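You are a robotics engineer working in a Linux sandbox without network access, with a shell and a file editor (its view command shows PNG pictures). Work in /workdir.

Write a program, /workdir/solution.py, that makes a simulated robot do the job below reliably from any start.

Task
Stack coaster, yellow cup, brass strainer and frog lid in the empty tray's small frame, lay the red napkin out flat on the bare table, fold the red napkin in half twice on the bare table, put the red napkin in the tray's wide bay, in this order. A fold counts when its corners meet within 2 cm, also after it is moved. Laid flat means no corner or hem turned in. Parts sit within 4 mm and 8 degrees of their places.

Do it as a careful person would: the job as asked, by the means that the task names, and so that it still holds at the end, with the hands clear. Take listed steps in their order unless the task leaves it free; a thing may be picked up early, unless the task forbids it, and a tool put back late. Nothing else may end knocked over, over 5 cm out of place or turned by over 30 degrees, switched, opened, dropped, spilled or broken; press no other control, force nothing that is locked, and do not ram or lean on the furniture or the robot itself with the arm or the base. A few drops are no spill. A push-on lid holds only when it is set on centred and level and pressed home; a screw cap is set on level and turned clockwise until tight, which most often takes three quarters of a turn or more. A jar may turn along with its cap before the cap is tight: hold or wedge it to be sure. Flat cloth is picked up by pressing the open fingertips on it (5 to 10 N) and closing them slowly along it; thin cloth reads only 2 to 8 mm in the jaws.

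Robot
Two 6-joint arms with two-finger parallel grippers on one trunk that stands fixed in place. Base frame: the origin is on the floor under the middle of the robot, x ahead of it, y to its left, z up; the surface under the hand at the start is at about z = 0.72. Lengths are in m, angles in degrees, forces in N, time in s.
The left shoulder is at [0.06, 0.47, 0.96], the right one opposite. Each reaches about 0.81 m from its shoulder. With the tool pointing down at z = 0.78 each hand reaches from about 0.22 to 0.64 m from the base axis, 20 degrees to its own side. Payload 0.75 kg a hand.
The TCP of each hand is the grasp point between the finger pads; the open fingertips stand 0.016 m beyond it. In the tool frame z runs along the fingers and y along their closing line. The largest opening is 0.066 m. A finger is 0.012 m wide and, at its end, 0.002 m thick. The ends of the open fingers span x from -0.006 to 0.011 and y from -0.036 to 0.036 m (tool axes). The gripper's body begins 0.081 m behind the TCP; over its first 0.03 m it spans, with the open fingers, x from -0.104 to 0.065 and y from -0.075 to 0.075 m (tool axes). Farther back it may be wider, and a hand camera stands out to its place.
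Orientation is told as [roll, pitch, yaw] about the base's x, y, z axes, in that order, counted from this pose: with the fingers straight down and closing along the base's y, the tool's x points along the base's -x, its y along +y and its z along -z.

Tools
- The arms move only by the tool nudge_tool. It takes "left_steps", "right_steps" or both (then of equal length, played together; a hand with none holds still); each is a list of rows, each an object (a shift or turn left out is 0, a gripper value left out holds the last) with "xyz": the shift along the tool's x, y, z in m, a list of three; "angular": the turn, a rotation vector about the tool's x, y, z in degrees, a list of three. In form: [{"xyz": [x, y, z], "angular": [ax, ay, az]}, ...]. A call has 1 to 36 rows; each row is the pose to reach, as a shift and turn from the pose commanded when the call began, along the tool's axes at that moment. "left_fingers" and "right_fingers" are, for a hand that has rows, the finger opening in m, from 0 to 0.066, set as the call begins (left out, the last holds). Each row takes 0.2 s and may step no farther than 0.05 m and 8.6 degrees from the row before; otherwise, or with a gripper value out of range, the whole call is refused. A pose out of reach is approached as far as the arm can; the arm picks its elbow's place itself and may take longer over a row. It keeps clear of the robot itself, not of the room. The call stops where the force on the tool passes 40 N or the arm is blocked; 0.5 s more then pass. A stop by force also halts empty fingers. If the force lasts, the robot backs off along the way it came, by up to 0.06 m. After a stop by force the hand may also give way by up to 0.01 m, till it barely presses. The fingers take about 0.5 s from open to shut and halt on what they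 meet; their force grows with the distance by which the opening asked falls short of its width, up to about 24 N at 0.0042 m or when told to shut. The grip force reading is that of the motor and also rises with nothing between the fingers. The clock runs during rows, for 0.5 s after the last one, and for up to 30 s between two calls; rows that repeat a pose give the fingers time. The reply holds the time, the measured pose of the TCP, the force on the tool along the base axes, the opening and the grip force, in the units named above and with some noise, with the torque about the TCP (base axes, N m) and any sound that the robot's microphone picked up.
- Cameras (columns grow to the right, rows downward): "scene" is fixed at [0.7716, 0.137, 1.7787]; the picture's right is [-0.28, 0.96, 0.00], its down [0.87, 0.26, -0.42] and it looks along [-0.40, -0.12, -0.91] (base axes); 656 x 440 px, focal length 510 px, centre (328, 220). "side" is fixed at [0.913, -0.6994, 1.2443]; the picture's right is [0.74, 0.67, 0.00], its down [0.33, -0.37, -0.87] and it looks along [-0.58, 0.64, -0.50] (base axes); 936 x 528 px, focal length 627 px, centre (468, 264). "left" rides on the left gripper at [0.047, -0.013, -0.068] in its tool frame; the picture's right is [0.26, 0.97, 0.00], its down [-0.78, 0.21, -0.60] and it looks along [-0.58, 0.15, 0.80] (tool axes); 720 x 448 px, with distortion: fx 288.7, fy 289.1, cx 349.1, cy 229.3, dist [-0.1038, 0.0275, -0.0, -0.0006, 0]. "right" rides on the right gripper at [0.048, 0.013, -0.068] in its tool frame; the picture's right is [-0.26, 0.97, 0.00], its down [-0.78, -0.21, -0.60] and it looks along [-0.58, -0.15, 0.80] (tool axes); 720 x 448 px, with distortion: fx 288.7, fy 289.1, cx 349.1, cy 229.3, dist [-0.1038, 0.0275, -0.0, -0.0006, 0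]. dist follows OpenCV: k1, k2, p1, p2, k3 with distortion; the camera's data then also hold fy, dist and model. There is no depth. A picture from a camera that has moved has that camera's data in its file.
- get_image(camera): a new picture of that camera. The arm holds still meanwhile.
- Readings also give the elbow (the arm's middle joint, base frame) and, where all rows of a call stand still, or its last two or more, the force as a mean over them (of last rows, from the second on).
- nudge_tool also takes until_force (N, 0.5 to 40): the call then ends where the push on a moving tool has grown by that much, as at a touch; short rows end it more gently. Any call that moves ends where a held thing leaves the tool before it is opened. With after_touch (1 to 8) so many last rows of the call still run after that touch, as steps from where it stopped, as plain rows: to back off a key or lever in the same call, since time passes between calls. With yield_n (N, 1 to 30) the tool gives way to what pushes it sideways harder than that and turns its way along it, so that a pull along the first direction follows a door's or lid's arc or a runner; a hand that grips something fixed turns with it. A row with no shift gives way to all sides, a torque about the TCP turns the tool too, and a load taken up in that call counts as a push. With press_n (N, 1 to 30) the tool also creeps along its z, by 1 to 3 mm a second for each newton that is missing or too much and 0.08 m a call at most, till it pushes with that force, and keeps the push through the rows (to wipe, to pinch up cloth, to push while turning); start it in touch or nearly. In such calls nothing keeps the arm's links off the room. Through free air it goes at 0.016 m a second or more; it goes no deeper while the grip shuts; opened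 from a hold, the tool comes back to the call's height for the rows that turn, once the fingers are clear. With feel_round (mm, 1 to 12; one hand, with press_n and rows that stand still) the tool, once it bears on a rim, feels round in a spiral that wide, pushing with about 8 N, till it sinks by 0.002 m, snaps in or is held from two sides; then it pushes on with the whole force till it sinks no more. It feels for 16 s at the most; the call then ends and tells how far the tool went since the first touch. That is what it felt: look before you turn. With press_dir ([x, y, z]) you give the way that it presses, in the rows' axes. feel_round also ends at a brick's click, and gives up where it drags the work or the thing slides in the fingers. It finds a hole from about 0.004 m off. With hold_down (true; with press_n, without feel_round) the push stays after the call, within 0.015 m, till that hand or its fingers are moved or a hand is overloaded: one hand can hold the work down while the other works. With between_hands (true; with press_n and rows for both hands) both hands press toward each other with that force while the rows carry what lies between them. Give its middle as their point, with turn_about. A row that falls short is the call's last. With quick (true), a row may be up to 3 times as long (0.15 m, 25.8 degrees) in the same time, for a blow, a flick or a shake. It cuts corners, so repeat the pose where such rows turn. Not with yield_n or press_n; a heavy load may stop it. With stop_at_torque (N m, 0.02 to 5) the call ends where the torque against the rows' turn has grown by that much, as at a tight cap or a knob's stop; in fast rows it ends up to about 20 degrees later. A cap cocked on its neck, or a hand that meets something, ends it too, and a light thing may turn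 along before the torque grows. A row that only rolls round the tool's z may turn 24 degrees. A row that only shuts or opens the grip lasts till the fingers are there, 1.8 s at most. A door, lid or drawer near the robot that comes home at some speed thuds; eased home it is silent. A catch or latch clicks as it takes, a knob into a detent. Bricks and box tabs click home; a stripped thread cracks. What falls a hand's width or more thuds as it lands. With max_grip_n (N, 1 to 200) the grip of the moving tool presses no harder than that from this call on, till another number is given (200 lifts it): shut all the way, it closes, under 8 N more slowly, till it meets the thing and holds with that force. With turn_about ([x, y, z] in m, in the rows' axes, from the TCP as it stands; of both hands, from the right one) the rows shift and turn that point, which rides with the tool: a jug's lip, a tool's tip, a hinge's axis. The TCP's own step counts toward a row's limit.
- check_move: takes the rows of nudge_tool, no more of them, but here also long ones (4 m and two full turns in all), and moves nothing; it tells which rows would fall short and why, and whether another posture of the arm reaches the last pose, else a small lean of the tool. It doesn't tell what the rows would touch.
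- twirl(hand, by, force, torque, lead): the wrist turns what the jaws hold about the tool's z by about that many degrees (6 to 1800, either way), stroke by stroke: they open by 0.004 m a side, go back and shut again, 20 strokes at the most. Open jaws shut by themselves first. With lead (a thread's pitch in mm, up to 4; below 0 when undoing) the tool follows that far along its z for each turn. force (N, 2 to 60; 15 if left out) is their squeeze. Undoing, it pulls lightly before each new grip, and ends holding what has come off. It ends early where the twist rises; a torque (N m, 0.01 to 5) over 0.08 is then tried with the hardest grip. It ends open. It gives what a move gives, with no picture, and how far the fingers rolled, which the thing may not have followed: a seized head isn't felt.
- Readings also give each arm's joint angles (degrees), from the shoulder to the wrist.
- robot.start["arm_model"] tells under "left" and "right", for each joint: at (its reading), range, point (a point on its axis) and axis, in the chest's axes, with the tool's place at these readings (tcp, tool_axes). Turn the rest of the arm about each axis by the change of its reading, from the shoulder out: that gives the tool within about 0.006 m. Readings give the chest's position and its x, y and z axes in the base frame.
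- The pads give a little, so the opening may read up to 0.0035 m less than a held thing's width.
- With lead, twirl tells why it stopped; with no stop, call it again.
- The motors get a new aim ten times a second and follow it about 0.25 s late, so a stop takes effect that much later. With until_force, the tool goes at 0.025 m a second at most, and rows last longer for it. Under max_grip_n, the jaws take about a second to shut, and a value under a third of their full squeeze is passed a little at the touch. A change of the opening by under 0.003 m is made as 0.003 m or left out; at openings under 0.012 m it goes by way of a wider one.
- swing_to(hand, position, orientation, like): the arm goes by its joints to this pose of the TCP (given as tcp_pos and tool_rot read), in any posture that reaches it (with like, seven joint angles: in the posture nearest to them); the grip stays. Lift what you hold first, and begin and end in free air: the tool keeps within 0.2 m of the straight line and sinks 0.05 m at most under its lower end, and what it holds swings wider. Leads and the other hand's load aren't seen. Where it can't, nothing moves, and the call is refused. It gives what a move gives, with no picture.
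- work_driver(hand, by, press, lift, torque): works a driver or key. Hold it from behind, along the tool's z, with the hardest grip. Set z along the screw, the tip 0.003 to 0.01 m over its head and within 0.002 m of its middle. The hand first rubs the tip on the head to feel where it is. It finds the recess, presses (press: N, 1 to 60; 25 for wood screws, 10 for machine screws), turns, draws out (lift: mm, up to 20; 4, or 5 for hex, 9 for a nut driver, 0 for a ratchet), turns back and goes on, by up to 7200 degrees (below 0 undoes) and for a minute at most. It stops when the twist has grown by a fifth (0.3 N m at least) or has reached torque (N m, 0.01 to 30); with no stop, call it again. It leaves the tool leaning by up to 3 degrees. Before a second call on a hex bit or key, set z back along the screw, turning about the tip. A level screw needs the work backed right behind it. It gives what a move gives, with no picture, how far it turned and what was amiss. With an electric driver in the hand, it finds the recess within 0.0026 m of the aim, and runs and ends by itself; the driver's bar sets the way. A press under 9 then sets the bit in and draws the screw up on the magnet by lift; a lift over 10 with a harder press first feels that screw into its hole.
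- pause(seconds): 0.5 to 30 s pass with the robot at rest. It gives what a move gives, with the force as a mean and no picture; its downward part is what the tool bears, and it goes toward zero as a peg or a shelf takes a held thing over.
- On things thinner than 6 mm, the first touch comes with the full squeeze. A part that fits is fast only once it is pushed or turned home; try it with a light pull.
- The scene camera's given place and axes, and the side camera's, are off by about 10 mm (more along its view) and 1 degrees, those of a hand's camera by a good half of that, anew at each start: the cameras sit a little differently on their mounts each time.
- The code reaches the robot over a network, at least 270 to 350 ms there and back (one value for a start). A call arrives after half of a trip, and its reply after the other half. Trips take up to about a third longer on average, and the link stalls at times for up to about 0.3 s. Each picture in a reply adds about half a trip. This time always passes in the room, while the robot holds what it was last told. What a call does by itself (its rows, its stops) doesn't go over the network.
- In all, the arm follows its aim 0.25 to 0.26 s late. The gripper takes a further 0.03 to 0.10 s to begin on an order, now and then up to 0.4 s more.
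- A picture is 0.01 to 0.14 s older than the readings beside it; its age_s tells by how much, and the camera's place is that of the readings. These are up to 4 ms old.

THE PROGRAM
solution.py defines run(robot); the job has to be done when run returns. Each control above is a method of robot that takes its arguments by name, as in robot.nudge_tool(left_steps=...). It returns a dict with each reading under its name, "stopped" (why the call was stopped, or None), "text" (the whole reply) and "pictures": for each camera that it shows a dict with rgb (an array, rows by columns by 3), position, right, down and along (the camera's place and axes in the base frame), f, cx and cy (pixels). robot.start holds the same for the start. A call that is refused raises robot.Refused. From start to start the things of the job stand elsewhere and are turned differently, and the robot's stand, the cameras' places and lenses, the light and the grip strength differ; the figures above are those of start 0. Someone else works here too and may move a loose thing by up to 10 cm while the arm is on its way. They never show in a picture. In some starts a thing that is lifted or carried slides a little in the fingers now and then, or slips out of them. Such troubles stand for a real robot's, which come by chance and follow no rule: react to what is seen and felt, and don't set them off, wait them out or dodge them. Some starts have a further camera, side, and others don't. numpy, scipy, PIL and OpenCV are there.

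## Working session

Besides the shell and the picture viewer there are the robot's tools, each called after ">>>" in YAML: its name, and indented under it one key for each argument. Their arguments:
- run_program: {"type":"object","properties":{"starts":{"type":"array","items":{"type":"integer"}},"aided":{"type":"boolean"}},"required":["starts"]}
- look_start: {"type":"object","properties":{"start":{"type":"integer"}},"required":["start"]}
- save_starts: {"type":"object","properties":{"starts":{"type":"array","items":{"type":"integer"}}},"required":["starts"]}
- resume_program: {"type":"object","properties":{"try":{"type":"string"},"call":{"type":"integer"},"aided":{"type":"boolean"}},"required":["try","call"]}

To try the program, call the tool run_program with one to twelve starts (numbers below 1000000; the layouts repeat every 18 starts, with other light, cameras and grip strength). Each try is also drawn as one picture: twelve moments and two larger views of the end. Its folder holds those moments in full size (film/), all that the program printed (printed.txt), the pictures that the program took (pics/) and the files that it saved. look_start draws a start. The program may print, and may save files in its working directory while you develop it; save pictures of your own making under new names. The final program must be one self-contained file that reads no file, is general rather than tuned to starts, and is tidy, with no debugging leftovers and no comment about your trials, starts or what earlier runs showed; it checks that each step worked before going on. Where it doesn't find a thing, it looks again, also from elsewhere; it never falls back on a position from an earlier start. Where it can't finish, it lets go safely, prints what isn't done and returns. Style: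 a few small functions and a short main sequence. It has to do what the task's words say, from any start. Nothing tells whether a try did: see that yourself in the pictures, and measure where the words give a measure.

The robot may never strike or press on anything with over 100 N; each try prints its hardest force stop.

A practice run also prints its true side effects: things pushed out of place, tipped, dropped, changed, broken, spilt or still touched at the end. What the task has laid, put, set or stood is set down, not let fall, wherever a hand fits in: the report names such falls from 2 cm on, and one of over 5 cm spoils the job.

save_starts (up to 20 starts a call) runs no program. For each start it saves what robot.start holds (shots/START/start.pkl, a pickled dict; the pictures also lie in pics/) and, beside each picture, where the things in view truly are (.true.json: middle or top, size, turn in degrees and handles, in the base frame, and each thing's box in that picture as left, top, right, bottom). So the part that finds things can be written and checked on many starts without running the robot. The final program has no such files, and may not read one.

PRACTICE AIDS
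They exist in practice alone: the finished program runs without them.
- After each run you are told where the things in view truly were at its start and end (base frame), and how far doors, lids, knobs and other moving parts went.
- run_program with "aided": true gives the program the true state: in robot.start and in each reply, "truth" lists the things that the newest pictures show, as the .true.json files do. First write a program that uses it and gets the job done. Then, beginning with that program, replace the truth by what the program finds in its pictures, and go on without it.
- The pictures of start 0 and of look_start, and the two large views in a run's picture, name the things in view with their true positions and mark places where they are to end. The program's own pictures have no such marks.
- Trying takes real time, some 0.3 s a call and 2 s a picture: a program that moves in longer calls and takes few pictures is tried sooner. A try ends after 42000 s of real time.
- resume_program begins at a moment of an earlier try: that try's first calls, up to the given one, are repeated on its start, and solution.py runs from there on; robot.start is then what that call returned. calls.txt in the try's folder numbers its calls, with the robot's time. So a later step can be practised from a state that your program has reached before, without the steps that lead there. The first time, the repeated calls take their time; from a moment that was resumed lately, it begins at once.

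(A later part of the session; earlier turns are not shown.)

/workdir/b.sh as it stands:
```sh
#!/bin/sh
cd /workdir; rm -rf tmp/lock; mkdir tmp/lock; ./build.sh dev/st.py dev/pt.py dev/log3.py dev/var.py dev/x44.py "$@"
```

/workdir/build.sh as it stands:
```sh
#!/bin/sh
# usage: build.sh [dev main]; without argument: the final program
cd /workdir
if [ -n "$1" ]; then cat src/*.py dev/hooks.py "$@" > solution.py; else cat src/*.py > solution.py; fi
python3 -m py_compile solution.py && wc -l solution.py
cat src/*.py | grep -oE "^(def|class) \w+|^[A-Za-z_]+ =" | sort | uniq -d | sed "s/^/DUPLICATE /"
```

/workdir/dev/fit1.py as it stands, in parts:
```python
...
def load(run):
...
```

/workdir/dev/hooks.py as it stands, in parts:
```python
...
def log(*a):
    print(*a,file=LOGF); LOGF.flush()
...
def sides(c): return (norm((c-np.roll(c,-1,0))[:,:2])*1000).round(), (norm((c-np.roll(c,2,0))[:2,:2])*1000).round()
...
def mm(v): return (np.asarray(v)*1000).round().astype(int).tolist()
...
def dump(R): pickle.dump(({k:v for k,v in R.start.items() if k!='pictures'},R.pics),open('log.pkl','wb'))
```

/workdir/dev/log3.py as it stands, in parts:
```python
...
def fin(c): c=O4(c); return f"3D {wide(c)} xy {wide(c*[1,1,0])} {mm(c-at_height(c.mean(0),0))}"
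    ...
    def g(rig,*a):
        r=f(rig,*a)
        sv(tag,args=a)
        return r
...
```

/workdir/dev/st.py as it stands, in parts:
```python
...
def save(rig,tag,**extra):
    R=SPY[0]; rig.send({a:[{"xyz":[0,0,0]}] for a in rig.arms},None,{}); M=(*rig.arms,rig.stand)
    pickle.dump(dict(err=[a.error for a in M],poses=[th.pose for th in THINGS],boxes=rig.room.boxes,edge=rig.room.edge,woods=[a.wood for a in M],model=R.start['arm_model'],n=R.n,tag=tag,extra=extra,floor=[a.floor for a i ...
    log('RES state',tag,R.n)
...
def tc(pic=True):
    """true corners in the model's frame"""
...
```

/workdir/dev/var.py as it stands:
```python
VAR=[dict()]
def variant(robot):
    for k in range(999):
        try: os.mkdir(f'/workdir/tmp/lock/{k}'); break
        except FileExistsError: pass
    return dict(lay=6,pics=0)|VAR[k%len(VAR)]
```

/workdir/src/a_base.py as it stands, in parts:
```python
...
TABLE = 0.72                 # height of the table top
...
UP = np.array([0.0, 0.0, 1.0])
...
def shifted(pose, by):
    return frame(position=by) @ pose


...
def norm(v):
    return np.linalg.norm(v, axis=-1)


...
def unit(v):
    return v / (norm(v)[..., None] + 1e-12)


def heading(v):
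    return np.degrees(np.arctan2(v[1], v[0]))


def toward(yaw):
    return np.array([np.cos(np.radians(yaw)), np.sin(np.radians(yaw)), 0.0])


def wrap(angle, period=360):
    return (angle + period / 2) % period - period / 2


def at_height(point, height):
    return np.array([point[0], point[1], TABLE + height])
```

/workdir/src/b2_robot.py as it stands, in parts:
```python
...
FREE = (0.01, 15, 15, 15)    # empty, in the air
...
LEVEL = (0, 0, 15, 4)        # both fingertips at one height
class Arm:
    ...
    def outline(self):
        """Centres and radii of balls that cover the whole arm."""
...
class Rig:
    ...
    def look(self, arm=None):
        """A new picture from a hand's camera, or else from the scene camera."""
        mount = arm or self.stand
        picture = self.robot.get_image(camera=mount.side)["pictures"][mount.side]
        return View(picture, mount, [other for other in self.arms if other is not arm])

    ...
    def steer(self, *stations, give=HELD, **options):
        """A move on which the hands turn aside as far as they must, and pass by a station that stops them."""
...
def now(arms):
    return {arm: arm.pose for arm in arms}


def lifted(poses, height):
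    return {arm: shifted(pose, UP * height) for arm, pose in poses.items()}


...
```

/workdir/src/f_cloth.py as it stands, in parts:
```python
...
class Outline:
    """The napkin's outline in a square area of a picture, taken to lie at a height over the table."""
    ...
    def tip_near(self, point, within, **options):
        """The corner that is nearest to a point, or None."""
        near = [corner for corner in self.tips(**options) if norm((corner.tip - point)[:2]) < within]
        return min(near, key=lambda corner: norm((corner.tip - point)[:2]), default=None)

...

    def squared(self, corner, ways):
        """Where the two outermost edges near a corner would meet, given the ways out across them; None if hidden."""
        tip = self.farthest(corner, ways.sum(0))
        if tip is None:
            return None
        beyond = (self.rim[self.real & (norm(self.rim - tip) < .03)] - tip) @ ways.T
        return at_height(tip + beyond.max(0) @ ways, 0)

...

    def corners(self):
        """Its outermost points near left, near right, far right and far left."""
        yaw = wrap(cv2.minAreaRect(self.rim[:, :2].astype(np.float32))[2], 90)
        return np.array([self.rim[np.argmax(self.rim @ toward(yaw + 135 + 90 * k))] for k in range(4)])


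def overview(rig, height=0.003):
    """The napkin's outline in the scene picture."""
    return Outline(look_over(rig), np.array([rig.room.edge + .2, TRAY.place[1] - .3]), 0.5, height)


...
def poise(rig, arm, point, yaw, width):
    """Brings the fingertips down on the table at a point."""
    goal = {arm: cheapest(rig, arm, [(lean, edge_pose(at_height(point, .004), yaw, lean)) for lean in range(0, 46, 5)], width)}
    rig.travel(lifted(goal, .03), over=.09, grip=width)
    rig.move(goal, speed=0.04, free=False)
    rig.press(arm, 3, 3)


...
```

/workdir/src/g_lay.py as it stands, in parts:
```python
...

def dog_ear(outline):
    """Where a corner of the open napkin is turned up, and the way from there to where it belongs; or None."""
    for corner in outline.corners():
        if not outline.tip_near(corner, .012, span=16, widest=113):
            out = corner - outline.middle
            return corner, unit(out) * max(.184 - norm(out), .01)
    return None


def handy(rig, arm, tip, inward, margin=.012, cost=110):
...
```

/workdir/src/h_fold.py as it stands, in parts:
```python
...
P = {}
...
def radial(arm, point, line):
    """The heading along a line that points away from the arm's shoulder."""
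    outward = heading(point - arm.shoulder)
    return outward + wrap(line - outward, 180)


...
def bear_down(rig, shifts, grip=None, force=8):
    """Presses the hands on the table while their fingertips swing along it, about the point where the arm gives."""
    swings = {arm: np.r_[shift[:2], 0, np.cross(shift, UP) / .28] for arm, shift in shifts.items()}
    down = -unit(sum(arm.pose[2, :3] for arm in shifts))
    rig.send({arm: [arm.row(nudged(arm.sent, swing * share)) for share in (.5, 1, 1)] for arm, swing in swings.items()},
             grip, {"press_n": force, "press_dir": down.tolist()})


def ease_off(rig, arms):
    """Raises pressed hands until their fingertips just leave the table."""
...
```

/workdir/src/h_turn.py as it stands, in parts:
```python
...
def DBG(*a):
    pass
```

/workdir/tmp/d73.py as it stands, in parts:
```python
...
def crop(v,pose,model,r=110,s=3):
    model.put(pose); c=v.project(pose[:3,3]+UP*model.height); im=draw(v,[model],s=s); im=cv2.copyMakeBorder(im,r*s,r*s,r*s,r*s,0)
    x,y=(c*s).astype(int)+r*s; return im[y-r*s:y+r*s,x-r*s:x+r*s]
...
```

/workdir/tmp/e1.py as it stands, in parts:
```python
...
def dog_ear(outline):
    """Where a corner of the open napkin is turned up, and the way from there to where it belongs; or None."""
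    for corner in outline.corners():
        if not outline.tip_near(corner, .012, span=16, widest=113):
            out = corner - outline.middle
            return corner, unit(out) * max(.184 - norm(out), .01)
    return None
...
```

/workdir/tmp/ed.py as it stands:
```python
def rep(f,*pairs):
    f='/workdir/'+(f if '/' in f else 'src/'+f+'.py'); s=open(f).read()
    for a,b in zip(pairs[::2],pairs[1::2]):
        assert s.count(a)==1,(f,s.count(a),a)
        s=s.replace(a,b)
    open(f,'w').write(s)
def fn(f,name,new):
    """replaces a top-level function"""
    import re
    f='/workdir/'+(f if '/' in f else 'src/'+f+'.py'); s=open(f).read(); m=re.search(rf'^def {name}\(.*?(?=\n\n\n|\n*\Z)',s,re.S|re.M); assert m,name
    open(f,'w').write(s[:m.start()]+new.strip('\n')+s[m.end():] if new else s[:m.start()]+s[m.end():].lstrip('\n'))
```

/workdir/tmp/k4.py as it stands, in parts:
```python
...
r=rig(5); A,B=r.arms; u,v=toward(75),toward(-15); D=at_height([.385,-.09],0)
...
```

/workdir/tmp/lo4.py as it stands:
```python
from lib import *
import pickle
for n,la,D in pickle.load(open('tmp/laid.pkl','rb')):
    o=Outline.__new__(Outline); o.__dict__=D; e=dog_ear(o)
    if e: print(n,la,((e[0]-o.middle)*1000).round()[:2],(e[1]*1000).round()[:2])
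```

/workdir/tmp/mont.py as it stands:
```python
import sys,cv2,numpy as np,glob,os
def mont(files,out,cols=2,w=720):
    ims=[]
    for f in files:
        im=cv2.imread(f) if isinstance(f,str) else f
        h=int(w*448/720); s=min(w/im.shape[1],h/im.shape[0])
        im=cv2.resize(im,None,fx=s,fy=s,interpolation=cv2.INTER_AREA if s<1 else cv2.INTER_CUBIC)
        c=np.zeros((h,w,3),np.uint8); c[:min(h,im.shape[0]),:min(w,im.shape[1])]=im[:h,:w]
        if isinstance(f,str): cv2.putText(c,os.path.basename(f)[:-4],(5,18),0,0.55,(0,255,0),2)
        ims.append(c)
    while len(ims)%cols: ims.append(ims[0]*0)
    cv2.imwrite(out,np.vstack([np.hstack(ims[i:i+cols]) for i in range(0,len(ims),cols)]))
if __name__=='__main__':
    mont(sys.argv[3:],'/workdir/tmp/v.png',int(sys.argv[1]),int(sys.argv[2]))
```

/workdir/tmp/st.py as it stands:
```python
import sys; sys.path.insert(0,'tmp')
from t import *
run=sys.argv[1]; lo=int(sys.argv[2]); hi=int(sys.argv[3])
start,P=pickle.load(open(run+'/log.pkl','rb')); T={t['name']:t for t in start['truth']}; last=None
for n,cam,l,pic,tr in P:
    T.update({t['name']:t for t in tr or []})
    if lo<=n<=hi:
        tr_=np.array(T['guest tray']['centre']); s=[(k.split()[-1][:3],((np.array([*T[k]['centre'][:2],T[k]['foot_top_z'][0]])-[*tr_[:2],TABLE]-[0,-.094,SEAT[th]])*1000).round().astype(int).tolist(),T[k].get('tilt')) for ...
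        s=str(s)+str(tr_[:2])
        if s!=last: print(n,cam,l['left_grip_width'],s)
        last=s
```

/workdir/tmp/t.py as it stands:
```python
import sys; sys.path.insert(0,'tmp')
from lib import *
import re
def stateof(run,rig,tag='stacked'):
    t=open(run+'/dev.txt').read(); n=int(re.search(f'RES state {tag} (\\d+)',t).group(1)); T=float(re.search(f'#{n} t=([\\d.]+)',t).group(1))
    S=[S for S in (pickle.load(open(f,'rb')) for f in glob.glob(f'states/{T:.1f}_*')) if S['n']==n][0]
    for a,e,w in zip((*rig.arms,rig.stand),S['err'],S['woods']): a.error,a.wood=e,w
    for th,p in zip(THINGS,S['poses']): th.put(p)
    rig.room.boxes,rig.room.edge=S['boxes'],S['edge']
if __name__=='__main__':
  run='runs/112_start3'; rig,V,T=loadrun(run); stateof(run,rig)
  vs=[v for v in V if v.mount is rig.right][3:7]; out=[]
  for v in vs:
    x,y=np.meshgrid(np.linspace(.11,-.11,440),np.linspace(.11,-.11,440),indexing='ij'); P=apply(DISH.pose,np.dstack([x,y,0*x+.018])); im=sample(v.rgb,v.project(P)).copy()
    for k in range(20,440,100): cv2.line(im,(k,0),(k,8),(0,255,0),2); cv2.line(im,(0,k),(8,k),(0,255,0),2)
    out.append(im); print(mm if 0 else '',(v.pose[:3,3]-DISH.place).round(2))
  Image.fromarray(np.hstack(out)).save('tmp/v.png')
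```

```bash
cd /workdir; grep -E "^RES" runs/231_start334/dev.txt | cut -c1-220; cat > tmp/ap.py <<'E'
import sys,glob,numpy as np
from PIL import Image,ImageDraw
F=[f for r in sys.argv[1].split() for f in sorted(glob.glob(f'runs/{r}_start*/pics/*{sys.argv[2]}.png')) if '/000_' not in f]
cols=int(sys.argv[3]); box=eval(sys.argv[4]); w=1500//cols; h=w*(box[3]-box[1])//(box[2]-box[0]); W=Image.new('RGB',(w*cols,h*-(-len(F)//cols)))
for i,f in enumerate(F):
    m=Image.open(f).convert('RGB').crop(box).resize((w,h),Image.LANCZOS); ImageDraw.Draw(m).text((3,3),f[5:],fill=(0,255,0)); W.paste(m,(i%cols*w,i//cols*h))
W.save('tmp/v.png')
E
python3 tmp/ap.py 231 right 3 '(60,0,520,320)'
```

```text
RES Q dict(pics=1,x="(stroke_out(rig,*dog_ear(overview(rig))),rig.look(rig.right),log('RES ear',dog_ear(overview(rig)),*sides(tc()),mm(tc(False)[:,2]-TABLE)))")
RES P {'pics': 1, 'x': "(stroke_out(rig,*dog_ear(overview(rig))),rig.look(rig.right),log('RES ear',dog_ear(overview(rig)),*sides(tc()),mm(tc(False)[:,2]-TABLE)))"}
RES  overview 0.0686 [270, 280] 3 0.91 [261, 256, 256, 240] (0.95, 0.747)
RES  eased [[0, 1, 1]] [0.0299]
RES  stroked right [-60, 45, 0] [-40, 10, 27] [1, 3, 8, 27] 0.0299
RES  stroked right [-20, 17, 5] [-13, -13, 18] [1, 3, 8, 18] 0.0299
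RES  stroked right [-19, 17, -1] [-10, -17, 6] [1, 3, 8, 6] 0.0301
RES  stroked right [-16, 19, -1] [-8, -11, 6] [1, 3, 8, 6] 0.0203
RES  overview 0.07 [273, 280] 4 0.91 [257, 261, 253, 265] (0.95, 0.741)
RES ear (array([ 0.5543, -0.2092,  0.723 ]), array([ 0.0076, -0.0064,  0.    ])) [269. 270. 263. 263.] [387. 366.] [1, 3, 8, 21]
```

View /workdir/tmp/v.png

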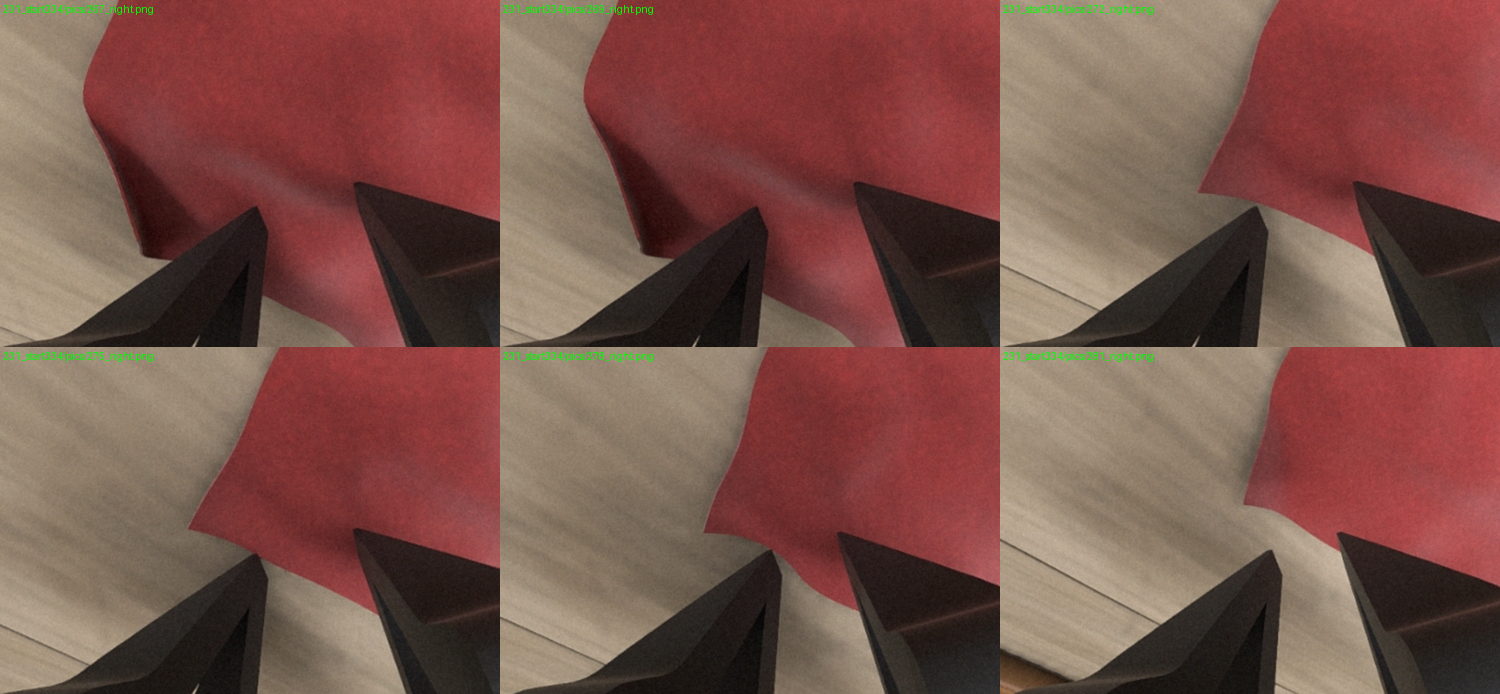

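```bash
cd /workdir; cat > tmp/lo5.py <<'E'
from lib import *
import pickle
def ests(o,k):
    c=o.corners(); yaw = wrap(cv2.minAreaRect(o.rim[:, :2].astype(np.float32))[2], 90)
    ways=np.array([toward(yaw+90+90*k),toward(yaw+180+90*k)])
    sq=lambda r:c[k]+((o.rim[norm(o.rim-c[k])<r]-c[k])@ways.T).max(0)@ways
    return [o.middle+toward(yaw+135+90*k)*.184,2*o.middle-c[k-2],c[k-1]+c[k-3]-c[k-2],sq(.05),sq(.06)]
E=[]
for n,la,D in pickle.load(open('tmp/laid.pkl','rb')):
    if la[0]!=[1,2,3,0]: continue
    o=Outline.__new__(Outline); o.__dict__=D
    if dog_ear(o): print(n,[((e-o.middle)*1000).round()[:2].tolist() for e in ests(o,2)])
    else: E.append([(e-o.corners()[2])[:2]*1000 for e in ests(o,2)])
print(np.mean(E,0).round(1).tolist(),np.std(E,0).round(1).tolist())
E
python3 tmp/lo5.py
```

```text
217_196 [[136.0, -124.0], [139.0, -119.0], [143.0, -109.0], [135.0, -129.0], [135.0, -129.0]]
218_201 [[135.0, -125.0], [139.0, -109.0], [136.0, -91.0], [135.0, -125.0], [135.0, -126.0]]
219_223 [[135.0, -125.0], [139.0, -117.0], [143.0, -105.0], [137.0, -123.0], [138.0, -125.0]]
221_248 [[135.0, -125.0], [137.0, -113.0], [140.0, -103.0], [132.0, -121.0], [132.0, -122.0]]
222_261 [[139.0, -121.0], [139.0, -120.0], [143.0, -107.0], [141.0, -122.0], [141.0, -123.0]]
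224_287 [[137.0, -123.0], [138.0, -119.0], [144.0, -109.0], [139.0, -125.0], [139.0, -125.0]]
225_294 [[136.0, -124.0], [135.0, -115.0], [138.0, -101.0], [139.0, -124.0], [139.0, -124.0]]
227_318 [[133.0, -127.0], [133.0, -122.0], [136.0, -110.0], [137.0, -124.0], [137.0, -125.0]]
230_334 [[137.0, -123.0], [135.0, -119.0], [140.0, -108.0], [140.0, -124.0], [140.0, -125.0]]
[[-2.0, -5.9], [-1.1, -3.0], [-0.3, 10.9], [0.7, -5.2], [0.8, -5.9]] [[2.9, 3.1], [4.7, 4.8], [5.7, 5.3], [0.4, 2.2], [0.4, 2.4]]
```

```bash
cd /workdir/tmp; cat > e1.py <<'E'
from ed import *
rep('f_cloth','''    def squared(self, corner, ways):''','''    def squared(self, corner, ways, reach=.03):''',"norm(self.rim - tip) < .03)]","norm(self.rim - tip) < reach)]",
'''    def corners(self):
        """Its outermost points near left, near right, far right and far left."""
        yaw = wrap(cv2.minAreaRect(self.rim[:, :2].astype(np.float32))[2], 90)
        return np.array([self.rim[np.argmax(self.rim @ toward(yaw + 135 + 90 * k))] for k in range(4)])
''','''    def ways(self):
        """The ways out across both edges at each corner: near left, near right, far right and far left."""
        yaw = wrap(cv2.minAreaRect(self.rim[:, :2].astype(np.float32))[2], 90)
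        return np.array([[toward(yaw + way), toward(yaw + way + 90)] for way in (90, 180, 270, 0)])

    def corners(self):
        """Its outermost points toward these corners."""
        return self.rim[np.argmax(self.ways().sum(1) @ self.rim.T, 1)]
''')
fn('g_lay','dog_ear','''
def dog_ear(outline):
    """Where a turned-up corner of the open napkin belongs, and the way there from its fold; or None."""
    for corner, ways in zip(outline.corners(), outline.ways()):
        place, way = outline.squared(corner, ways, .05), unit(ways.sum(0))
        if place is not None and not outline.tip_near(corner, .012, span=16, widest=113):
            return place, way * ((place - corner) @ way)
    return None
''')
fn('f_cloth','stroke_out','''
def stroke_out(rig, place, flap):
    """Brushes a corner that is turned up out to its place, presses it down and bends it back a little."""
    arm, way = min(rig.arms, key=lambda arm: norm(place - arm.shoulder)), unit(flap)
    poise(rig, arm, place - 2 * flap - way * .03, radial(arm, place, heading(way) + 90), .03)
    ease_off(rig, [arm])
    along = at_height(place - way * P.get('sin', .028), 0) - at_height(arm.tip, 0)
    rig.steer({arm: shifted(arm.pose, along)}, give=LEVEL, speed=0.04, free=False)
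    DBG('stroked', arm, place)
    for grip in P.get('sg', (None, .02)):
        bear_down(rig, {arm: 0 * UP}, grip)
        DBG('stroked', arm, place)
    rig.steer(lifted(now([arm]), .05), give=FREE)
''')
E
python3 e1.py; cd ..; cat > dev/q.txt <<'E'
dict(pics=1,x="(stroke_out(rig,*dog_ear(overview(rig))),rig.look(rig.right),log('RES ear',dog_ear(overview(rig)),*sides(tc()),mm(tc(False)[:,2]-TABLE)))")
E
./b.sh; python3 tmp/lo4.py | cut -c1-8,70-
```

```text
2297 solution.py
217_196 ]] [ 135. -129.] [ 18. -17.]
218_201 ]] [ 135. -125.] [ 8. -7.]
219_223 ]] [ 137. -123.] [ 13. -12.]
221_248 4]] [ 132. -121.] [10. -9.]
222_261 ]] [ 141. -122.] [ 9. -7.]
224_287 ]] [ 139. -125.] [ 11. -10.]
225_294 4]] [ 139. -124.] [ 8. -7.]
227_318 ] [ 137. -124.] [ 7. -7.]
230_334 ]] [ 140. -124.] [ 18. -16.]
```

>>> resume_program:
  try: "230_start334"
  call: 220
  aided: true

```text
start 334: the program ran to its end; ended at 446 s after 22 calls; force stops 0; side effects: none; picture: runs/232_start334/film.png
truly, at the start (base frame, m): wooden coaster middle [0.609, 0.159, 0.728], turned -112.0 degrees; yellow guest cup middle [0.548, 0.054, 0.745], turned -56.0 degrees; brass strainer middle [0.45, -0.07, 0.736], turned -137.0 degrees; frog lid middle [0.358, -0.062, 0.737], turned 112.0 degrees; red napkin middle [0.438, -0.402, 0.738], its own corners [[0.39, -0.308, 0.749], [0.342, -0.437, 0.748], [0.489, -0.497, 0.725], [0.532, -0.353, 0.73]], 31% lying open; bare table top [0.493, -0.06, 0.72], turned -90.0 degrees; tray's wide bay top [0.385, 0.264, 0.726], turned -90.0 degrees; bamboo dish middle [0.441, -0.404, 0.731], turned -108.0 degrees; guest tray middle [0.385, 0.22, 0.728], turned -90.0 degrees; box lid middle [0.62, -0.63, 0.806], turned -85.0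 degrees; gift box middle [0.62, -0.63, 0.768], turned -85.0 degrees; tea serving jug middle [0.813, -0.369, 0.764], turned -130.0 degrees; spare wooden slat middle [0.691, 0.285, 0.886], turned -90.0 degrees
truly, at the end (base frame, m): wooden coaster middle [0.387, 0.126, 0.734], turned -90.0 degrees; yellow guest cup middle [0.387, 0.127, 0.765], turned -88.0 degrees; brass strainer middle [0.386, 0.126, 0.784], turned -155.0 degrees; frog lid middle [0.386, 0.126, 0.811], turned 100.0 degrees; red napkin middle [0.41, -0.098, 0.723], its own corners [[0.538, 0.053, 0.721], [0.269, 0.027, 0.723], [0.286, -0.239, 0.728], [0.548, -0.215, 0.738]], 95% lying open; bare table top [0.493, -0.06, 0.72], turned -90.0 degrees; tray's wide bay top [0.386, 0.263, 0.726], turned -90.0 degrees; guest tray middle [0.386, 0.219, 0.728], turned -90.0 degrees; bamboo dish middle [0.441, -0.404, 0.731], turned -108.0 degrees
```

```bash
cd /workdir; grep -E "^RES " runs/232_start334/dev.txt | tail -n +3| cut -c1-220; python3 tmp/ap.py 232 right 3 '(60,0,520,320)'
```

```text
RES  overview 0.0687 [271, 280] 3 0.91 [261, 256, 257, 240] (0.95, 0.747)
RES  eased [[2, -1, 5]] [0.0299]
RES  stroked right [-20, 21, 5] [3, 6, 10] [1, 3, 8, 10] 0.0299
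RES  stroked right [-20, 21, -1] [5, 6, 1] [1, 3, 8, 1] 0.0299
RES  stroked right [-17, 21, -1] [4, 10, 1] [1, 3, 8, 1] 0.0198
RES  overview 0.0693 [272, 279] 3 0.91 [259, 258, 254, 268] (0.95, 0.738)
RES ear None [270. 267. 263. 268.] [386. 369.] [1, 3, 8, 18]
```

View /workdir/tmp/v.png

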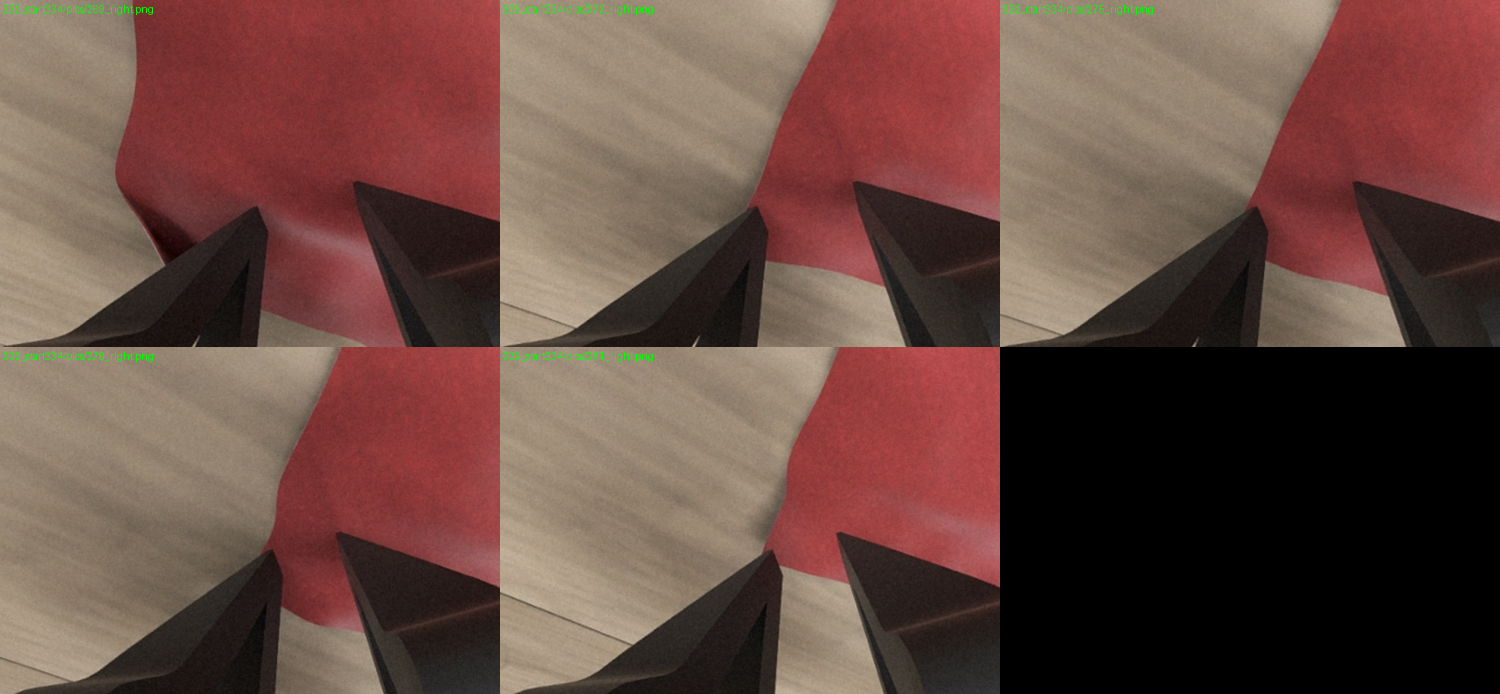

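```bash
cd /workdir; X='x="(stroke_out(rig,*dog_ear(overview(rig))),rig.look(rig.right),log(chr(82)+chr(69)+chr(83),dog_ear(overview(rig)),*sides(tc()),mm(tc(False)[:,2]-TABLE)))"'; cat > dev/q.txt <<E
dict(pics=0,sg=(None,.02,.013),sin=.031,$X)
dict(pics=0,sg=(None,.02,.016),sin=.038,$X)
E
./b.sh
```

```text
2297 solution.py
```

>>> resume_program:
  try: "230_start334"
  call: 220
  aided: true

```text
start 334: the program ran to its end; ended at 445 s after 19 calls; force stops 0; side effects: none; picture: runs/233_start334/film.png
truly, at the start (base frame, m): wooden coaster middle [0.609, 0.159, 0.728], turned -112.0 degrees; yellow guest cup middle [0.548, 0.054, 0.745], turned -56.0 degrees; brass strainer middle [0.45, -0.07, 0.736], turned -137.0 degrees; frog lid middle [0.358, -0.062, 0.737], turned 112.0 degrees; red napkin middle [0.438, -0.402, 0.738], its own corners [[0.39, -0.308, 0.749], [0.342, -0.437, 0.748], [0.489, -0.497, 0.725], [0.532, -0.353, 0.73]], 31% lying open; bare table top [0.493, -0.06, 0.72], turned -90.0 degrees; tray's wide bay top [0.385, 0.264, 0.726], turned -90.0 degrees; bamboo dish middle [0.441, -0.404, 0.731], turned -108.0 degrees; guest tray middle [0.385, 0.22, 0.728], turned -90.0 degrees; box lid middle [0.62, -0.63, 0.806], turned -85.0 degrees; gift box middle [0.62, -0.63, 0.768], turned -85.0 degrees; tea serving jug middle [0.813, -0.369, 0.764], turned -130.0 degrees; spare wooden slat middle [0.691, 0.285, 0.886], turned -90.0 degrees
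truly, at the end (base frame, m): wooden coaster middle [0.387, 0.126, 0.734], turned -90.0 degrees; yellow guest cup middle [0.387, 0.127, 0.765], turned -88.0 degrees; brass strainer middle [0.386, 0.126, 0.784], turned -155.0 degrees; frog lid middle [0.386, 0.126, 0.811], turned 100.0 degrees; red napkin middle [0.412, -0.099, 0.722], its own corners [[0.538, 0.053, 0.721], [0.27, 0.027, 0.724], [0.289, -0.244, 0.728], [0.555, -0.217, 0.721]], 96% lying open; bare table top [0.493, -0.06, 0.72], turned -90.0 degrees; tray's wide bay top [0.386, 0.263, 0.726], turned -90.0 degrees; guest tray middle [0.386, 0.219, 0.728], turned -90.0 degrees; bamboo dish middle [0.441, -0.404, 0.731], turned -108.0 degrees
```

>>> resume_program:
  try: "230_start334"
  call: 220
  aided: true

```text
start 334: the program ran to its end; ended at 445 s after 19 calls; force stops 0; side effects: none; picture: runs/234_start334/film.png
truly, at the start (base frame, m): wooden coaster middle [0.609, 0.159, 0.728], turned -112.0 degrees; yellow guest cup middle [0.548, 0.054, 0.745], turned -56.0 degrees; brass strainer middle [0.45, -0.07, 0.736], turned -137.0 degrees; frog lid middle [0.358, -0.062, 0.737], turned 112.0 degrees; red napkin middle [0.438, -0.402, 0.738], its own corners [[0.39, -0.308, 0.749], [0.342, -0.437, 0.748], [0.489, -0.497, 0.725], [0.532, -0.353, 0.73]], 31% lying open; bare table top [0.493, -0.06, 0.72], turned -90.0 degrees; tray's wide bay top [0.385, 0.264, 0.726], turned -90.0 degrees; bamboo dish middle [0.441, -0.404, 0.731], turned -108.0 degrees; guest tray middle [0.385, 0.22, 0.728], turned -90.0 degrees; box lid middle [0.62, -0.63, 0.806], turned -85.0 degrees; gift box middle [0.62, -0.63, 0.768], turned -85.0 degrees; tea serving jug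 middle [0.813, -0.369, 0.764], turned -130.0 degrees; spare wooden slat middle [0.691, 0.285, 0.886], turned -90.0 degrees
truly, at the end (base frame, m): wooden coaster middle [0.387, 0.126, 0.734], turned -90.0 degrees; yellow guest cup middle [0.387, 0.127, 0.765], turned -88.0 degrees; brass strainer middle [0.386, 0.126, 0.784], turned -155.0 degrees; frog lid middle [0.386, 0.126, 0.811], turned 100.0 degrees; red napkin middle [0.414, -0.1, 0.722], its own corners [[0.538, 0.053, 0.721], [0.271, 0.026, 0.723], [0.292, -0.245, 0.728], [0.554, -0.219, 0.725]], 96% lying open; bare table top [0.493, -0.06, 0.72], turned -90.0 degrees; tray's wide bay top [0.386, 0.263, 0.726], turned -90.0 degrees; guest tray middle [0.386, 0.219, 0.728], turned -90.0 degrees; bamboo dish middle [0.441, -0.404, 0.731], turned -108.0 degrees
```

```bash
cd /workdir; for r in 233 234; do grep -E "^RES " runs/${r}_start334/dev.txt | tail -n +5| cut -c1-220; done
```

```text
RES  stroked right [-21, 22, 4] [4, 6, 11] [1, 3, 8, 11] 0.0299
RES  stroked right [-20, 22, -1] [6, 6, 1] [1, 3, 8, 1] 0.0299
RES  stroked right [-18, 23, -1] [4, 10, 1] [1, 3, 8, 1] 0.0198
RES  stroked right [-16, 23, -1] [3, 12, 1] [1, 4, 8, 1] 0.0124
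RES  overview 0.0701 [272, 280] 4 0.92 [259, 263, 259, 265] (0.96, 0.731)
RES None [269. 272. 267. 271.] [388. 375.] [1, 4, 8, 1]
RES  stroked right [-26, 27, 3] [-1, 9, 20] [1, 3, 8, 20] 0.0299
RES  stroked right [-25, 28, -1] [6, 7, 7] [1, 3, 8, 7] 0.0301
RES  stroked right [-23, 29, -1] [4, 11, 6] [1, 4, 8, 6] 0.02
RES  stroked right [-22, 29, -1] [2, 13, 7] [1, 4, 8, 7] 0.0142
RES  overview 0.0703 [274, 279] 5 0.92 [259, 263, 257, 267] (0.96, 0.731)
RES None [268. 272. 263. 272.] [386. 374.] [1, 3, 8, 5]
```

```bash
cd /workdir/tmp; python3 - <<'E'
from ed import *
rep('f_cloth',"P.get('sin', .028)",".034","P.get('sg', (None, .02))","(None, .02, .014)")
E
cd ..; cat tmp/st2.py | cut -c1-330; python3 tmp/st2.py 224 > tmp/o.txt; python3 - <<'E'
import re,numpy as np,itertools
R=[]
for l in open('/workdir/tmp/o.txt'):
    v=list(map(int,re.findall(r'(?<![F\d])-?\d+',l.replace('T-B','TB'))))
    if len(v)==20 and v[13]<35 and v[6]<30 and max(np.hypot(*v[2:4]),np.hypot(*v[4:6]))<21: R.append(v)
R=np.array(R,float); print(len(R)); print('mean',R.mean(0)[2:].round(1)); print('sd',R.std(0)[2:].round(1))
for nm,i,j in (('bx',2,14),('by',3,15),('tx',4,16),('ty',5,17),('Tx',11,18),('Ty',12,19)): print(nm,np.polyfit(R[:,i],R[:,j],1).round(2),np.corrcoef(R[:,i],R[:,j])[0,1].round(2))
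E
```

```text
import sys,glob,re,ast
import numpy as np
lo=int(sys.argv[1])
def arr(s): return np.array(ast.literal_eval(s))
for d in sorted(glob.glob('runs/*')):
    n=int(d.split('/')[1].split('_')[0])
    if n<lo: continue
    try: L=open(d+'/dev.txt').read().split('\n')
    except: continue
    out=[]
    for l in L:
        m=re.match(r'RES F1 (\w+) T-B left (\[.*?\]) right (\[.*?\])',l)
        if m: out.append('F1 %3d %3d |%3d %3d'%(*arr(m[2])[:2],*arr(m[3])[:2]))
        m=re.match(r'RES (F2|STOW) .*?xy (\d+) (\[\[.*?\]\])',l)
        if m:
            c=arr(m[3]); out.append('%s %3s b(%d,%d) t(%d,%d) T-B(%d,%d)'%(m[1],m[2],*(c[1]-c[0])[:2],*(c[2]-c[3])[:2],*(c[2:].mean(0)-c[:2].mean(0))[:2]))
    if out: print(d[5:].replace('_start',' '),'  '.join(out))
28
mean [ 6.8 10.8  6.5 11.8 16.9  6.6  8.8 -7.   4.6  2.2  3.4 17.1  1.4  7.2
  1.4  5.7 -2.7 -3.6]
sd [2.3 3.6 2.4 2.9 3.3 2.5 3.3 4.9 4.3 5.9 7.  5.3 6.6 7.3 5.  5.6 5.9 7.5]
bx [ 1.21 -6.88] 0.43
by [0.21 4.97] 0.11
tx [0.02 1.24] 0.01
ty [-0.74 14.45] -0.39
Tx [ 0.7  -4.28] 0.7
Ty [ 0.81 -6.31] 0.76
```

```bash
cd /workdir; sed -n '/RES F2/,$p' runs/230_start335/dev.txt | grep "^RES" | cut -c1-250; sed -n 76,86p dev/log3.py | cut -c1-400
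```

```text
RES F2 True 3D 18 xy 18 [[-6, 0, 1], [-1, 9, 2], [-2, -3, 2], [9, -7, 4]]
RES state t2 286
RES  overview 0.0179 [142, 142] -2 0.89 [132, 118, 134, 136] (0.26, 0.747)
RES  overview 0.0179 [142, 142] -2 0.89 [132, 118, 134, 136] (0.26, 0.747)
RES room 3D 18 xy 18 [[-6, 0, 1], [-1, 9, 2], [-2, -3, 2], [9, -7, 4]] [81, -314, 2]
RES  overview 0.0179 [142, 142] -2 0.89 [131, 120, 134, 138] (0.26, 0.747)
RES end -1 [466, 109] -92 [[2, 3, 1], [-8, -1, 2], [4, -1, 2], [8, -12, 4]]
RES  crease [4, 133]
RES  eased [[0, 0, 1]] [0.0079]
RES  pinched 0.0024 hd87 t23>58 [46, 123, 4] moved [[0, 1, 0], [-1, 2, -1], [-2, 4, 1], [-6, 14, 2]] [(126, -11.2), (126, -11.2), (124, -11.6), (123, -11.9)]
RES  sight ([-12, 2], [[12, 6, 1], [3, 4, 2], [15, 3, 2], [14, 0, 8]])
RES  slide hd21 t54>-98 [86, 51, -41] [-14, 100, 19] [[11, 11, 1], [2, 8, 2], [14, 7, 2], [14, 5, 8]]
RES  slide hd22 t54>-98 [90, 48, -37] [47, 100, 4] [[11, 10, 1], [2, 8, 2], [14, 7, 2], [14, 4, 8]]
RES  slide hd22 t54>-98 [89, 48, -36] [50, 99, 27] [[11, 10, 1], [2, 6, 1], [15, 5, 2], [16, 0, 9]]
RES  slide hd-3 t53>-99 [77, 51, -39] [51, 28, 17] [[30, -10, 16], [22, -10, 25], [31, -10, 20], [40, -13, 31]]
RES  taken True [0.0029, 0.0024] [[-29, 23, -20], [-37, 12, -31], [-38, 8, -20], [-38, -8, -20]] [61, 28, 95, 56]
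RES  carry up 0.0029 hd-2 t30>-2 [-15, -334, 187] [[-38, 15, -20], [-40, 2, -33], [-40, 1, -20], [-38, -14, -19]]
RES  carry lay 0.0029 hd0 t30>-8 [-4, -29, 157] [[-37, 16, -21], [-40, 3, -34], [-40, 2, -22], [-38, -14, -20]]
RES  carry lay 0.0029 hd-0 t31>-64 [21, 30, 102] [[-34, 16, -22], [-38, 5, -34], [-38, 3, -21], [-38, -13, -21]]
RES  carry lay 0.0029 hd-0 t42>-72 [47, 73, 26] [[-30, 20, -19], [-35, 11, -31], [-38, 2, -19], [-36, -15, -20]]
RES  off [469, 538] [[-1, -2, 7], [1, 2, 8], [2, -17, 10], [0, -18, 21]] tip [-50, -1, 74]
RES  overview 0.0183 [140, 142] 1 0.93 [131, 132, 138, 134] (0.26, 0.748)
RES STOW 3D 23 xy 20 [[-2, 7, 7], [1, 11, 8], [1, -8, 10], [-1, -9, 21]] box [-55, -71] [84, 74] (0.26, 0.748)
    if n=='carry':
        c=O4(tc()); L=rig.left; log('RES  carry',a[0],L.width,show(L.pose),mm(L.tip-TRAY.place),[inhand(L,p) for p in c])
        if P.get('pics',1): SPY[0].get_image(camera='scene')
    if n=='taken':
        end,r=a; B=rig.arms[::end.side][1]; c=O4(tc()); SPY[0].get_image(camera=rig.arms[::end.side][0].side); log('RES  taken',r,[x.width for x in rig.arms],[inhand(B,p) for p in c[2 if end.side>0 else 0:]],r and mm([*end.bite[:2],end.span,end.ear]))
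    if n=='hem': c=tc(False); log('RES  hem',a[0] and [(nearest(c,t[0]),int(1000*norm(t[0]-c[nearest(c,t[0])]))) for t in a[0].values()],mm((c-lay_site(rig.room))[:,:2]))
def h_room(r,rig): log('RES room',fin(tc()),mm(tc(False).mean(0)-TRAY.place))
wrapfn('make_room',h_room)
def h_drag(r,rig,p,by): log('RES  tow',mm(p[:2]),mm(by[:2]),mm(tc()[:,:2]))
wrapfn('tow',h_drag)
def fin(c): c=O4(c); return f"3D {wide(c)} xy {wide(c*[1,1,0])} {mm(c-at_height(c.mean(0),0))}"
```

```bash
cd /workdir; cat > tmp/st18.py <<'E'
import sys,glob,re,ast,numpy as np,pickle
arr=lambda s:np.array(ast.literal_eval(s))
def M(l): return arr(re.findall(r'\[\[.*?\]\]',l)[0])
def btT(c): return np.r_[(c[1]-c[0])[:2],(c[2]-c[3])[:2],(c[2:].mean(0)-c[:2].mean(0))[:2]]
W=lambda c:max(np.hypot(*(a-b)[:2]) for a in c for b in c)
R=[]
for d in sorted(glob.glob('runs/*')):
    if int(d[5:8])<int(sys.argv[1]): continue
    try: L=open(d+'/dev.txt').read().split('\n')
    except: continue
    i=[k for k,l in enumerate(L) if l.startswith('RES F2')]
    if not i or not any(l.startswith('RES STOW') for l in L): continue
    L=L[i[0]:]; g=lambda k:[l for l in L if re.match('RES +'+k,l)]
    f2,st=M(L[0]),M(g('STOW')[0])
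    if W(f2)>26 or W(st)>45 or not g('carry lay'): continue
    ro=M(g('room')[0]); ca=M(g('carry lay')[0]); tk=g('taken')[-1]
    cc=np.c_[-ca[:,2],-ca[:,0]]
    print(d[5:].replace('start',''),len(g('taken')),'F2',*btT(f2).round().astype(int),'| room',round(W(ro-f2)),'| hand',ca.T.tolist(),'| end',*btT(st).round().astype(int),'z',st[:,2],'=',round(W(st)))
    R.append((f2,st))
pickle.dump(R,open('tmp/fin.pkl','wb'))
for k in (0,1): A=np.array([btT(r[k]) for r in R]); print(A.mean(0).round(1),A.std(0).round(1))
E
python3 tmp/st18.py 224 | sed 's/, /,/g'; grep -n "def inhand" -A3 dev/log3.py dev/pt.py dev/st.py | cut -c1-250
```

```text
224_278 1 F2 10 4 -8 3 -6 12 | room 2 | hand [[-32,-36,-25,-29],[3,4,0,-6],[-13,-18,-32,-29]] | end 10 -8 -1 4 -10 5 z [ 9 10  8 12] = 19
224_281 1 F2 5 8 -4 8 -2 6 | room 0 | hand [[-34,-37,-35,-32],[1,0,-1,-4],[-18,-27,-29,-23]] | end 0 10 5 8 -4 -3 z [ 8  9 10 13] = 13
224_283 2 F2 7 8 -9 7 5 2 | room 0 | hand [[-38,-45,-40,-38],[12,0,-4,-7],[-21,-32,-34,-31]] | end 0 12 1 6 -6 -4 z [10 12 16 16] = 14
224_286 1 F2 3 15 4 2 -4 2 | room 2 | hand [[-37,-39,-36,-32],[10,1,1,-7],[-26,-41,-36,-34]] | end -4 16 5 5 -6 -8 z [ 7  9  9 16] = 19
224_287 1 F2 5 10 -7 10 11 -3 | room 0 | hand [[-32,-36,-45,-51],[6,5,16,2],[-20,-29,-2,22]] | end 0 11 1 12 8 -24 z [7 9 7 7] = 37
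224_288 1 F2 10 8 -4 1 -6 10 | room 1 | hand [[-28,-30,-20,-25],[5,2,2,-7],[-23,-33,-44,-36]] | end 2 10 4 8 -8 4 z [ 7  9  9 14] = 14
225_248 1 F2 9 7 -8 8 4 -8 | room 0 | hand [[-36,-39,-34,-33],[12,-5,-8,-10],[-27,-40,-33,-30]] | end 14 -8 0 4 -2 -12 z [10  7 11 12] = 19
225_279 1 F2 8 8 -6 -4 16 -12 | room 0 | hand [[-36,-37,-47,-43],[-2,-6,-4,-13],[-11,-22,9,-16]] | end -2 12 8 -26 8 -20 z [ 9 10 18 14] = 41
225_287 1 F2 6 11 -12 11 -2 -1 | room 0 | hand [[-34,-36,-29,-28],[5,0,-1,-9],[-27,-39,-36,-26]] | end 1 8 1 9 -5 -12 z [ 7  8  9 15] = 21
225_289 2 F2 8 13 -7 -1 8 -9 | room 0 | hand [[-35,-39,-28,-33],[10,0,-1,-6],[-20,-30,-35,-41]] | end 14 -10 0 -8 -4 -2 z [ 7  8  9 12] = 17
225_291 2 F2 9 1 -22 2 10 -4 | room 0 | hand [[-25,-26,-21,-16],[8,8,39,49],[-6,-9,4,55]] | end 2 0 18 25 3 -18 z [7 8 7 7] = 31
226_289 1 F2 8 6 -8 10 2 5 | room 1 | hand [[-35,-37,-37,-34],[3,1,-1,-5],[-26,-36,-41,-35]] | end -1 9 4 7 -4 1 z [ 7  8  9 13] = 9
226_290 2 F2 15 7 -4 0 4 4 | room 3 | hand [[-29,-44,-43,-44],[5,11,8,-2],[-25,-30,-30,-28]] | end 15 5 -2 6 0 -4 z [ 7 17 14 13] = 16
226_292 1 F2 8 5 -10 4 2 4 | room 4 | hand [[-42,-46,-40,-45],[9,6,6,-12],[-26,-33,-39,-31]] | end -2 9 2 6 0 -10 z [ 7  9  8 15] = 17
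226_302 1 F2 7 10 -7 8 -5 12 | room 0 | hand [[-35,-24,-32,-34],[5,3,3,-7],[-22,-43,-43,-34]] | end -17 19 -2 10 4 -4 z [ 7  7  7 14] = 25
226_306 1 F2 6 10 1 -2 -2 18 | room 2 | hand [[-28,-29,-23,-21],[4,-1,-4,-3],[-8,-23,-28,-37]] | end -1 14 8 -1 -8 12 z [7 7 7 7] = 24
227_307 1 F2 7 10 -4 -3 10 2 | room 1 | hand [[-31,-36,-46,-49],[5,1,-6,-9],[-17,-26,-12,-13]] | end 10 -3 -1 -4 14 -14 z [ 7  8 10 13] = 25
227_311 1 F2 4 8 -6 4 -2 14 | room 0 | hand [[-32,-33,-27,-27],[1,-3,1,-4],[-17,-27,-41,-37]] | end -1 7 3 5 -7 9 z [7 8 7 9] = 16
227_318 1 F2 6 9 -11 16 0 -8 | room 0 | hand [[-34,-37,-28,-31],[2,1,-13,-13],[-35,-45,-37,-31]] | end 0 9 -4 9 -8 -11 z [ 9  9 19 19] = 21
227_319 1 F2 7 8 -9 2 0 8 | room 0 | hand [[-35,-36,-31,-31],[4,1,0,-1],[-25,-35,-40,-36]] | end -2 10 1 6 -6 -1 z [ 8 11 12 12] = 11
227_320 1 F2 5 9 -2 3 2 7 | room 0 | hand [[-29,-31,-26,-25],[0,-2,-1,-9],[-26,-38,-42,-39]] | end -2 10 3 5 -6 0 z [ 7  8  9 16] = 10
227_321 1 F2 4 10 -7 5 -6 12 | room 0 | hand [[-34,-36,-30,-31],[1,0,-1,-2],[-15,-26,-31,-24]] | end -1 12 0 7 -8 2 z [7 8 8 9] = 14
227_323 1 F2 5 12 -4 7 2 6 | room 0 | hand [[-34,-35,-31,-31],[1,-4,-5,-12],[-23,-37,-36,-26]] | end 3 5 0 9 -8 -7 z [ 7 10 11 14] = 17
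230_324 1 F2 6 7 -11 5 8 8 | room 2 | hand [[-29,-30,-28,-27],[2,-3,-1,-5],[-14,-25,-35,-37]] | end -3 13 4 4 -2 6 z [7 7 8 9] = 14
230_326 1 F2 2 14 1 -1 16 0 | room 4 | hand [[-33,-38,-50,-49],[2,3,2,-8],[-19,-32,-14,-14]] | end 2 10 0 4 12 -16 z [ 9 10 17 17] = 25
230_328 2 F2 5 15 -7 3 13 -3 | room 0 | hand [[-33,-40,-42,-42],[21,18,0,-5],[-1,-11,-29,-34]] | end -2 14 -1 -1 -4 -4 z [11  8 12 16] = 14
230_332 1 F2 8 7 -13 10 8 6 | room 1 | hand [[-32,-35,-36,-35],[3,3,-5,-8],[-20,-28,-34,-30]] | end 0 8 1 8 0 2 z [ 9 10 13 16] = 10
230_334 1 F2 18 1 -6 11 10 -6 | room 7 | hand [[-33,-37,-43,-40],[6,6,3,-8],[-14,-21,-9,4]] | end 3 7 0 14 8 -20 z [ 7  7  8 14] = 31
230_335 1 F2 5 9 -11 4 7 -10 | room 0 | hand [[-37,-40,-40,-38],[16,3,2,-14],[-21,-34,-22,-20]] | end 3 4 2 1 0 -18 z [ 7  8 10 21] = 20
230_349 1 F2 5 11 -7 8 7 4 | room 1 | hand [[-23,-20,-21,-27],[6,4,-1,-5],[-24,-40,-46,-37]] | end -7 16 2 8 4 2 z [ 7  7  7 13] = 17
[ 7.   8.7 -6.9  4.7  3.7  2.6] [3.2 3.3 4.7 4.7 6.3 7.6]
[ 1.1  7.7  2.1  5.  -1.4 -5.5] [6.3 7.  4.  8.1 6.4 9.1]
dev/pt.py:5:def inhand(a,p): return mm((p-a.tip)@a.pose[:3,:3])
dev/pt.py-6-def jj(a): return np.degrees(a.joints[3:]).round().astype(int).tolist()
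dev/pt.py-7-def scoop(R,rig,a,edge,h,slope,roll,Q,idx):
dev/pt.py-8-    """edge: point on the hem where the finger goes in"""
```

```bash
cd /workdir; python3 - <<'E'
import pickle,numpy as np
R=[r[1][:,:2].astype(float) for r in pickle.load(open('tmp/fin.pkl','rb'))]
B=np.array([c[1]-c[0] for c in R]); T=np.array([c[2]-c[3] for c in R]); ok=np.hypot(*T.T)<16; B,T=B[ok],T[ok]
g=np.random.default_rng(0); N=40000; b=B[g.integers(len(B),size=N)]+g.normal(0,1.5,(N,2)); t=T[g.integers(len(T),size=N)]+g.normal(0,1.5,(N,2)); e=g.normal(0,1,(N,2))
def p(r=0,s=0,m=(-3,0),sd=(4,6.5)):
    bb=b+[r+s,-r]; tt=t+[.5*(r-s),-r*.3]; d=e*sd+m; c=np.array([-bb/2,bb/2,d+tt/2,d-tt/2])
    return (np.linalg.norm(c[:,None]-c,axis=-1).max((0,1))>20.5).mean().round(3)
for r in (0,2,4,6): print(r,[p(r,s) for s in (-4,-2,0,2)])
print([p(m=(x,0)) for x in (-6,-3,0,3)],[p(m=(-3,y)) for y in (-6,-3,0,3,6)])
E
```

```text
0 [np.float64(0.147), np.float64(0.142), np.float64(0.142), np.float64(0.152)]
2 [np.float64(0.118), np.float64(0.122), np.float64(0.136), np.float64(0.163)]
4 [np.float64(0.117), np.float64(0.131), np.float64(0.151), np.float64(0.178)]
6 [np.float64(0.135), np.float64(0.149), np.float64(0.176), np.float64(0.205)]
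[np.float64(0.185), np.float64(0.142), np.float64(0.13), np.float64(0.141)] [np.float64(0.255), np.float64(0.17), np.float64(0.142), np.float64(0.171), np.float64(0.258)]
```

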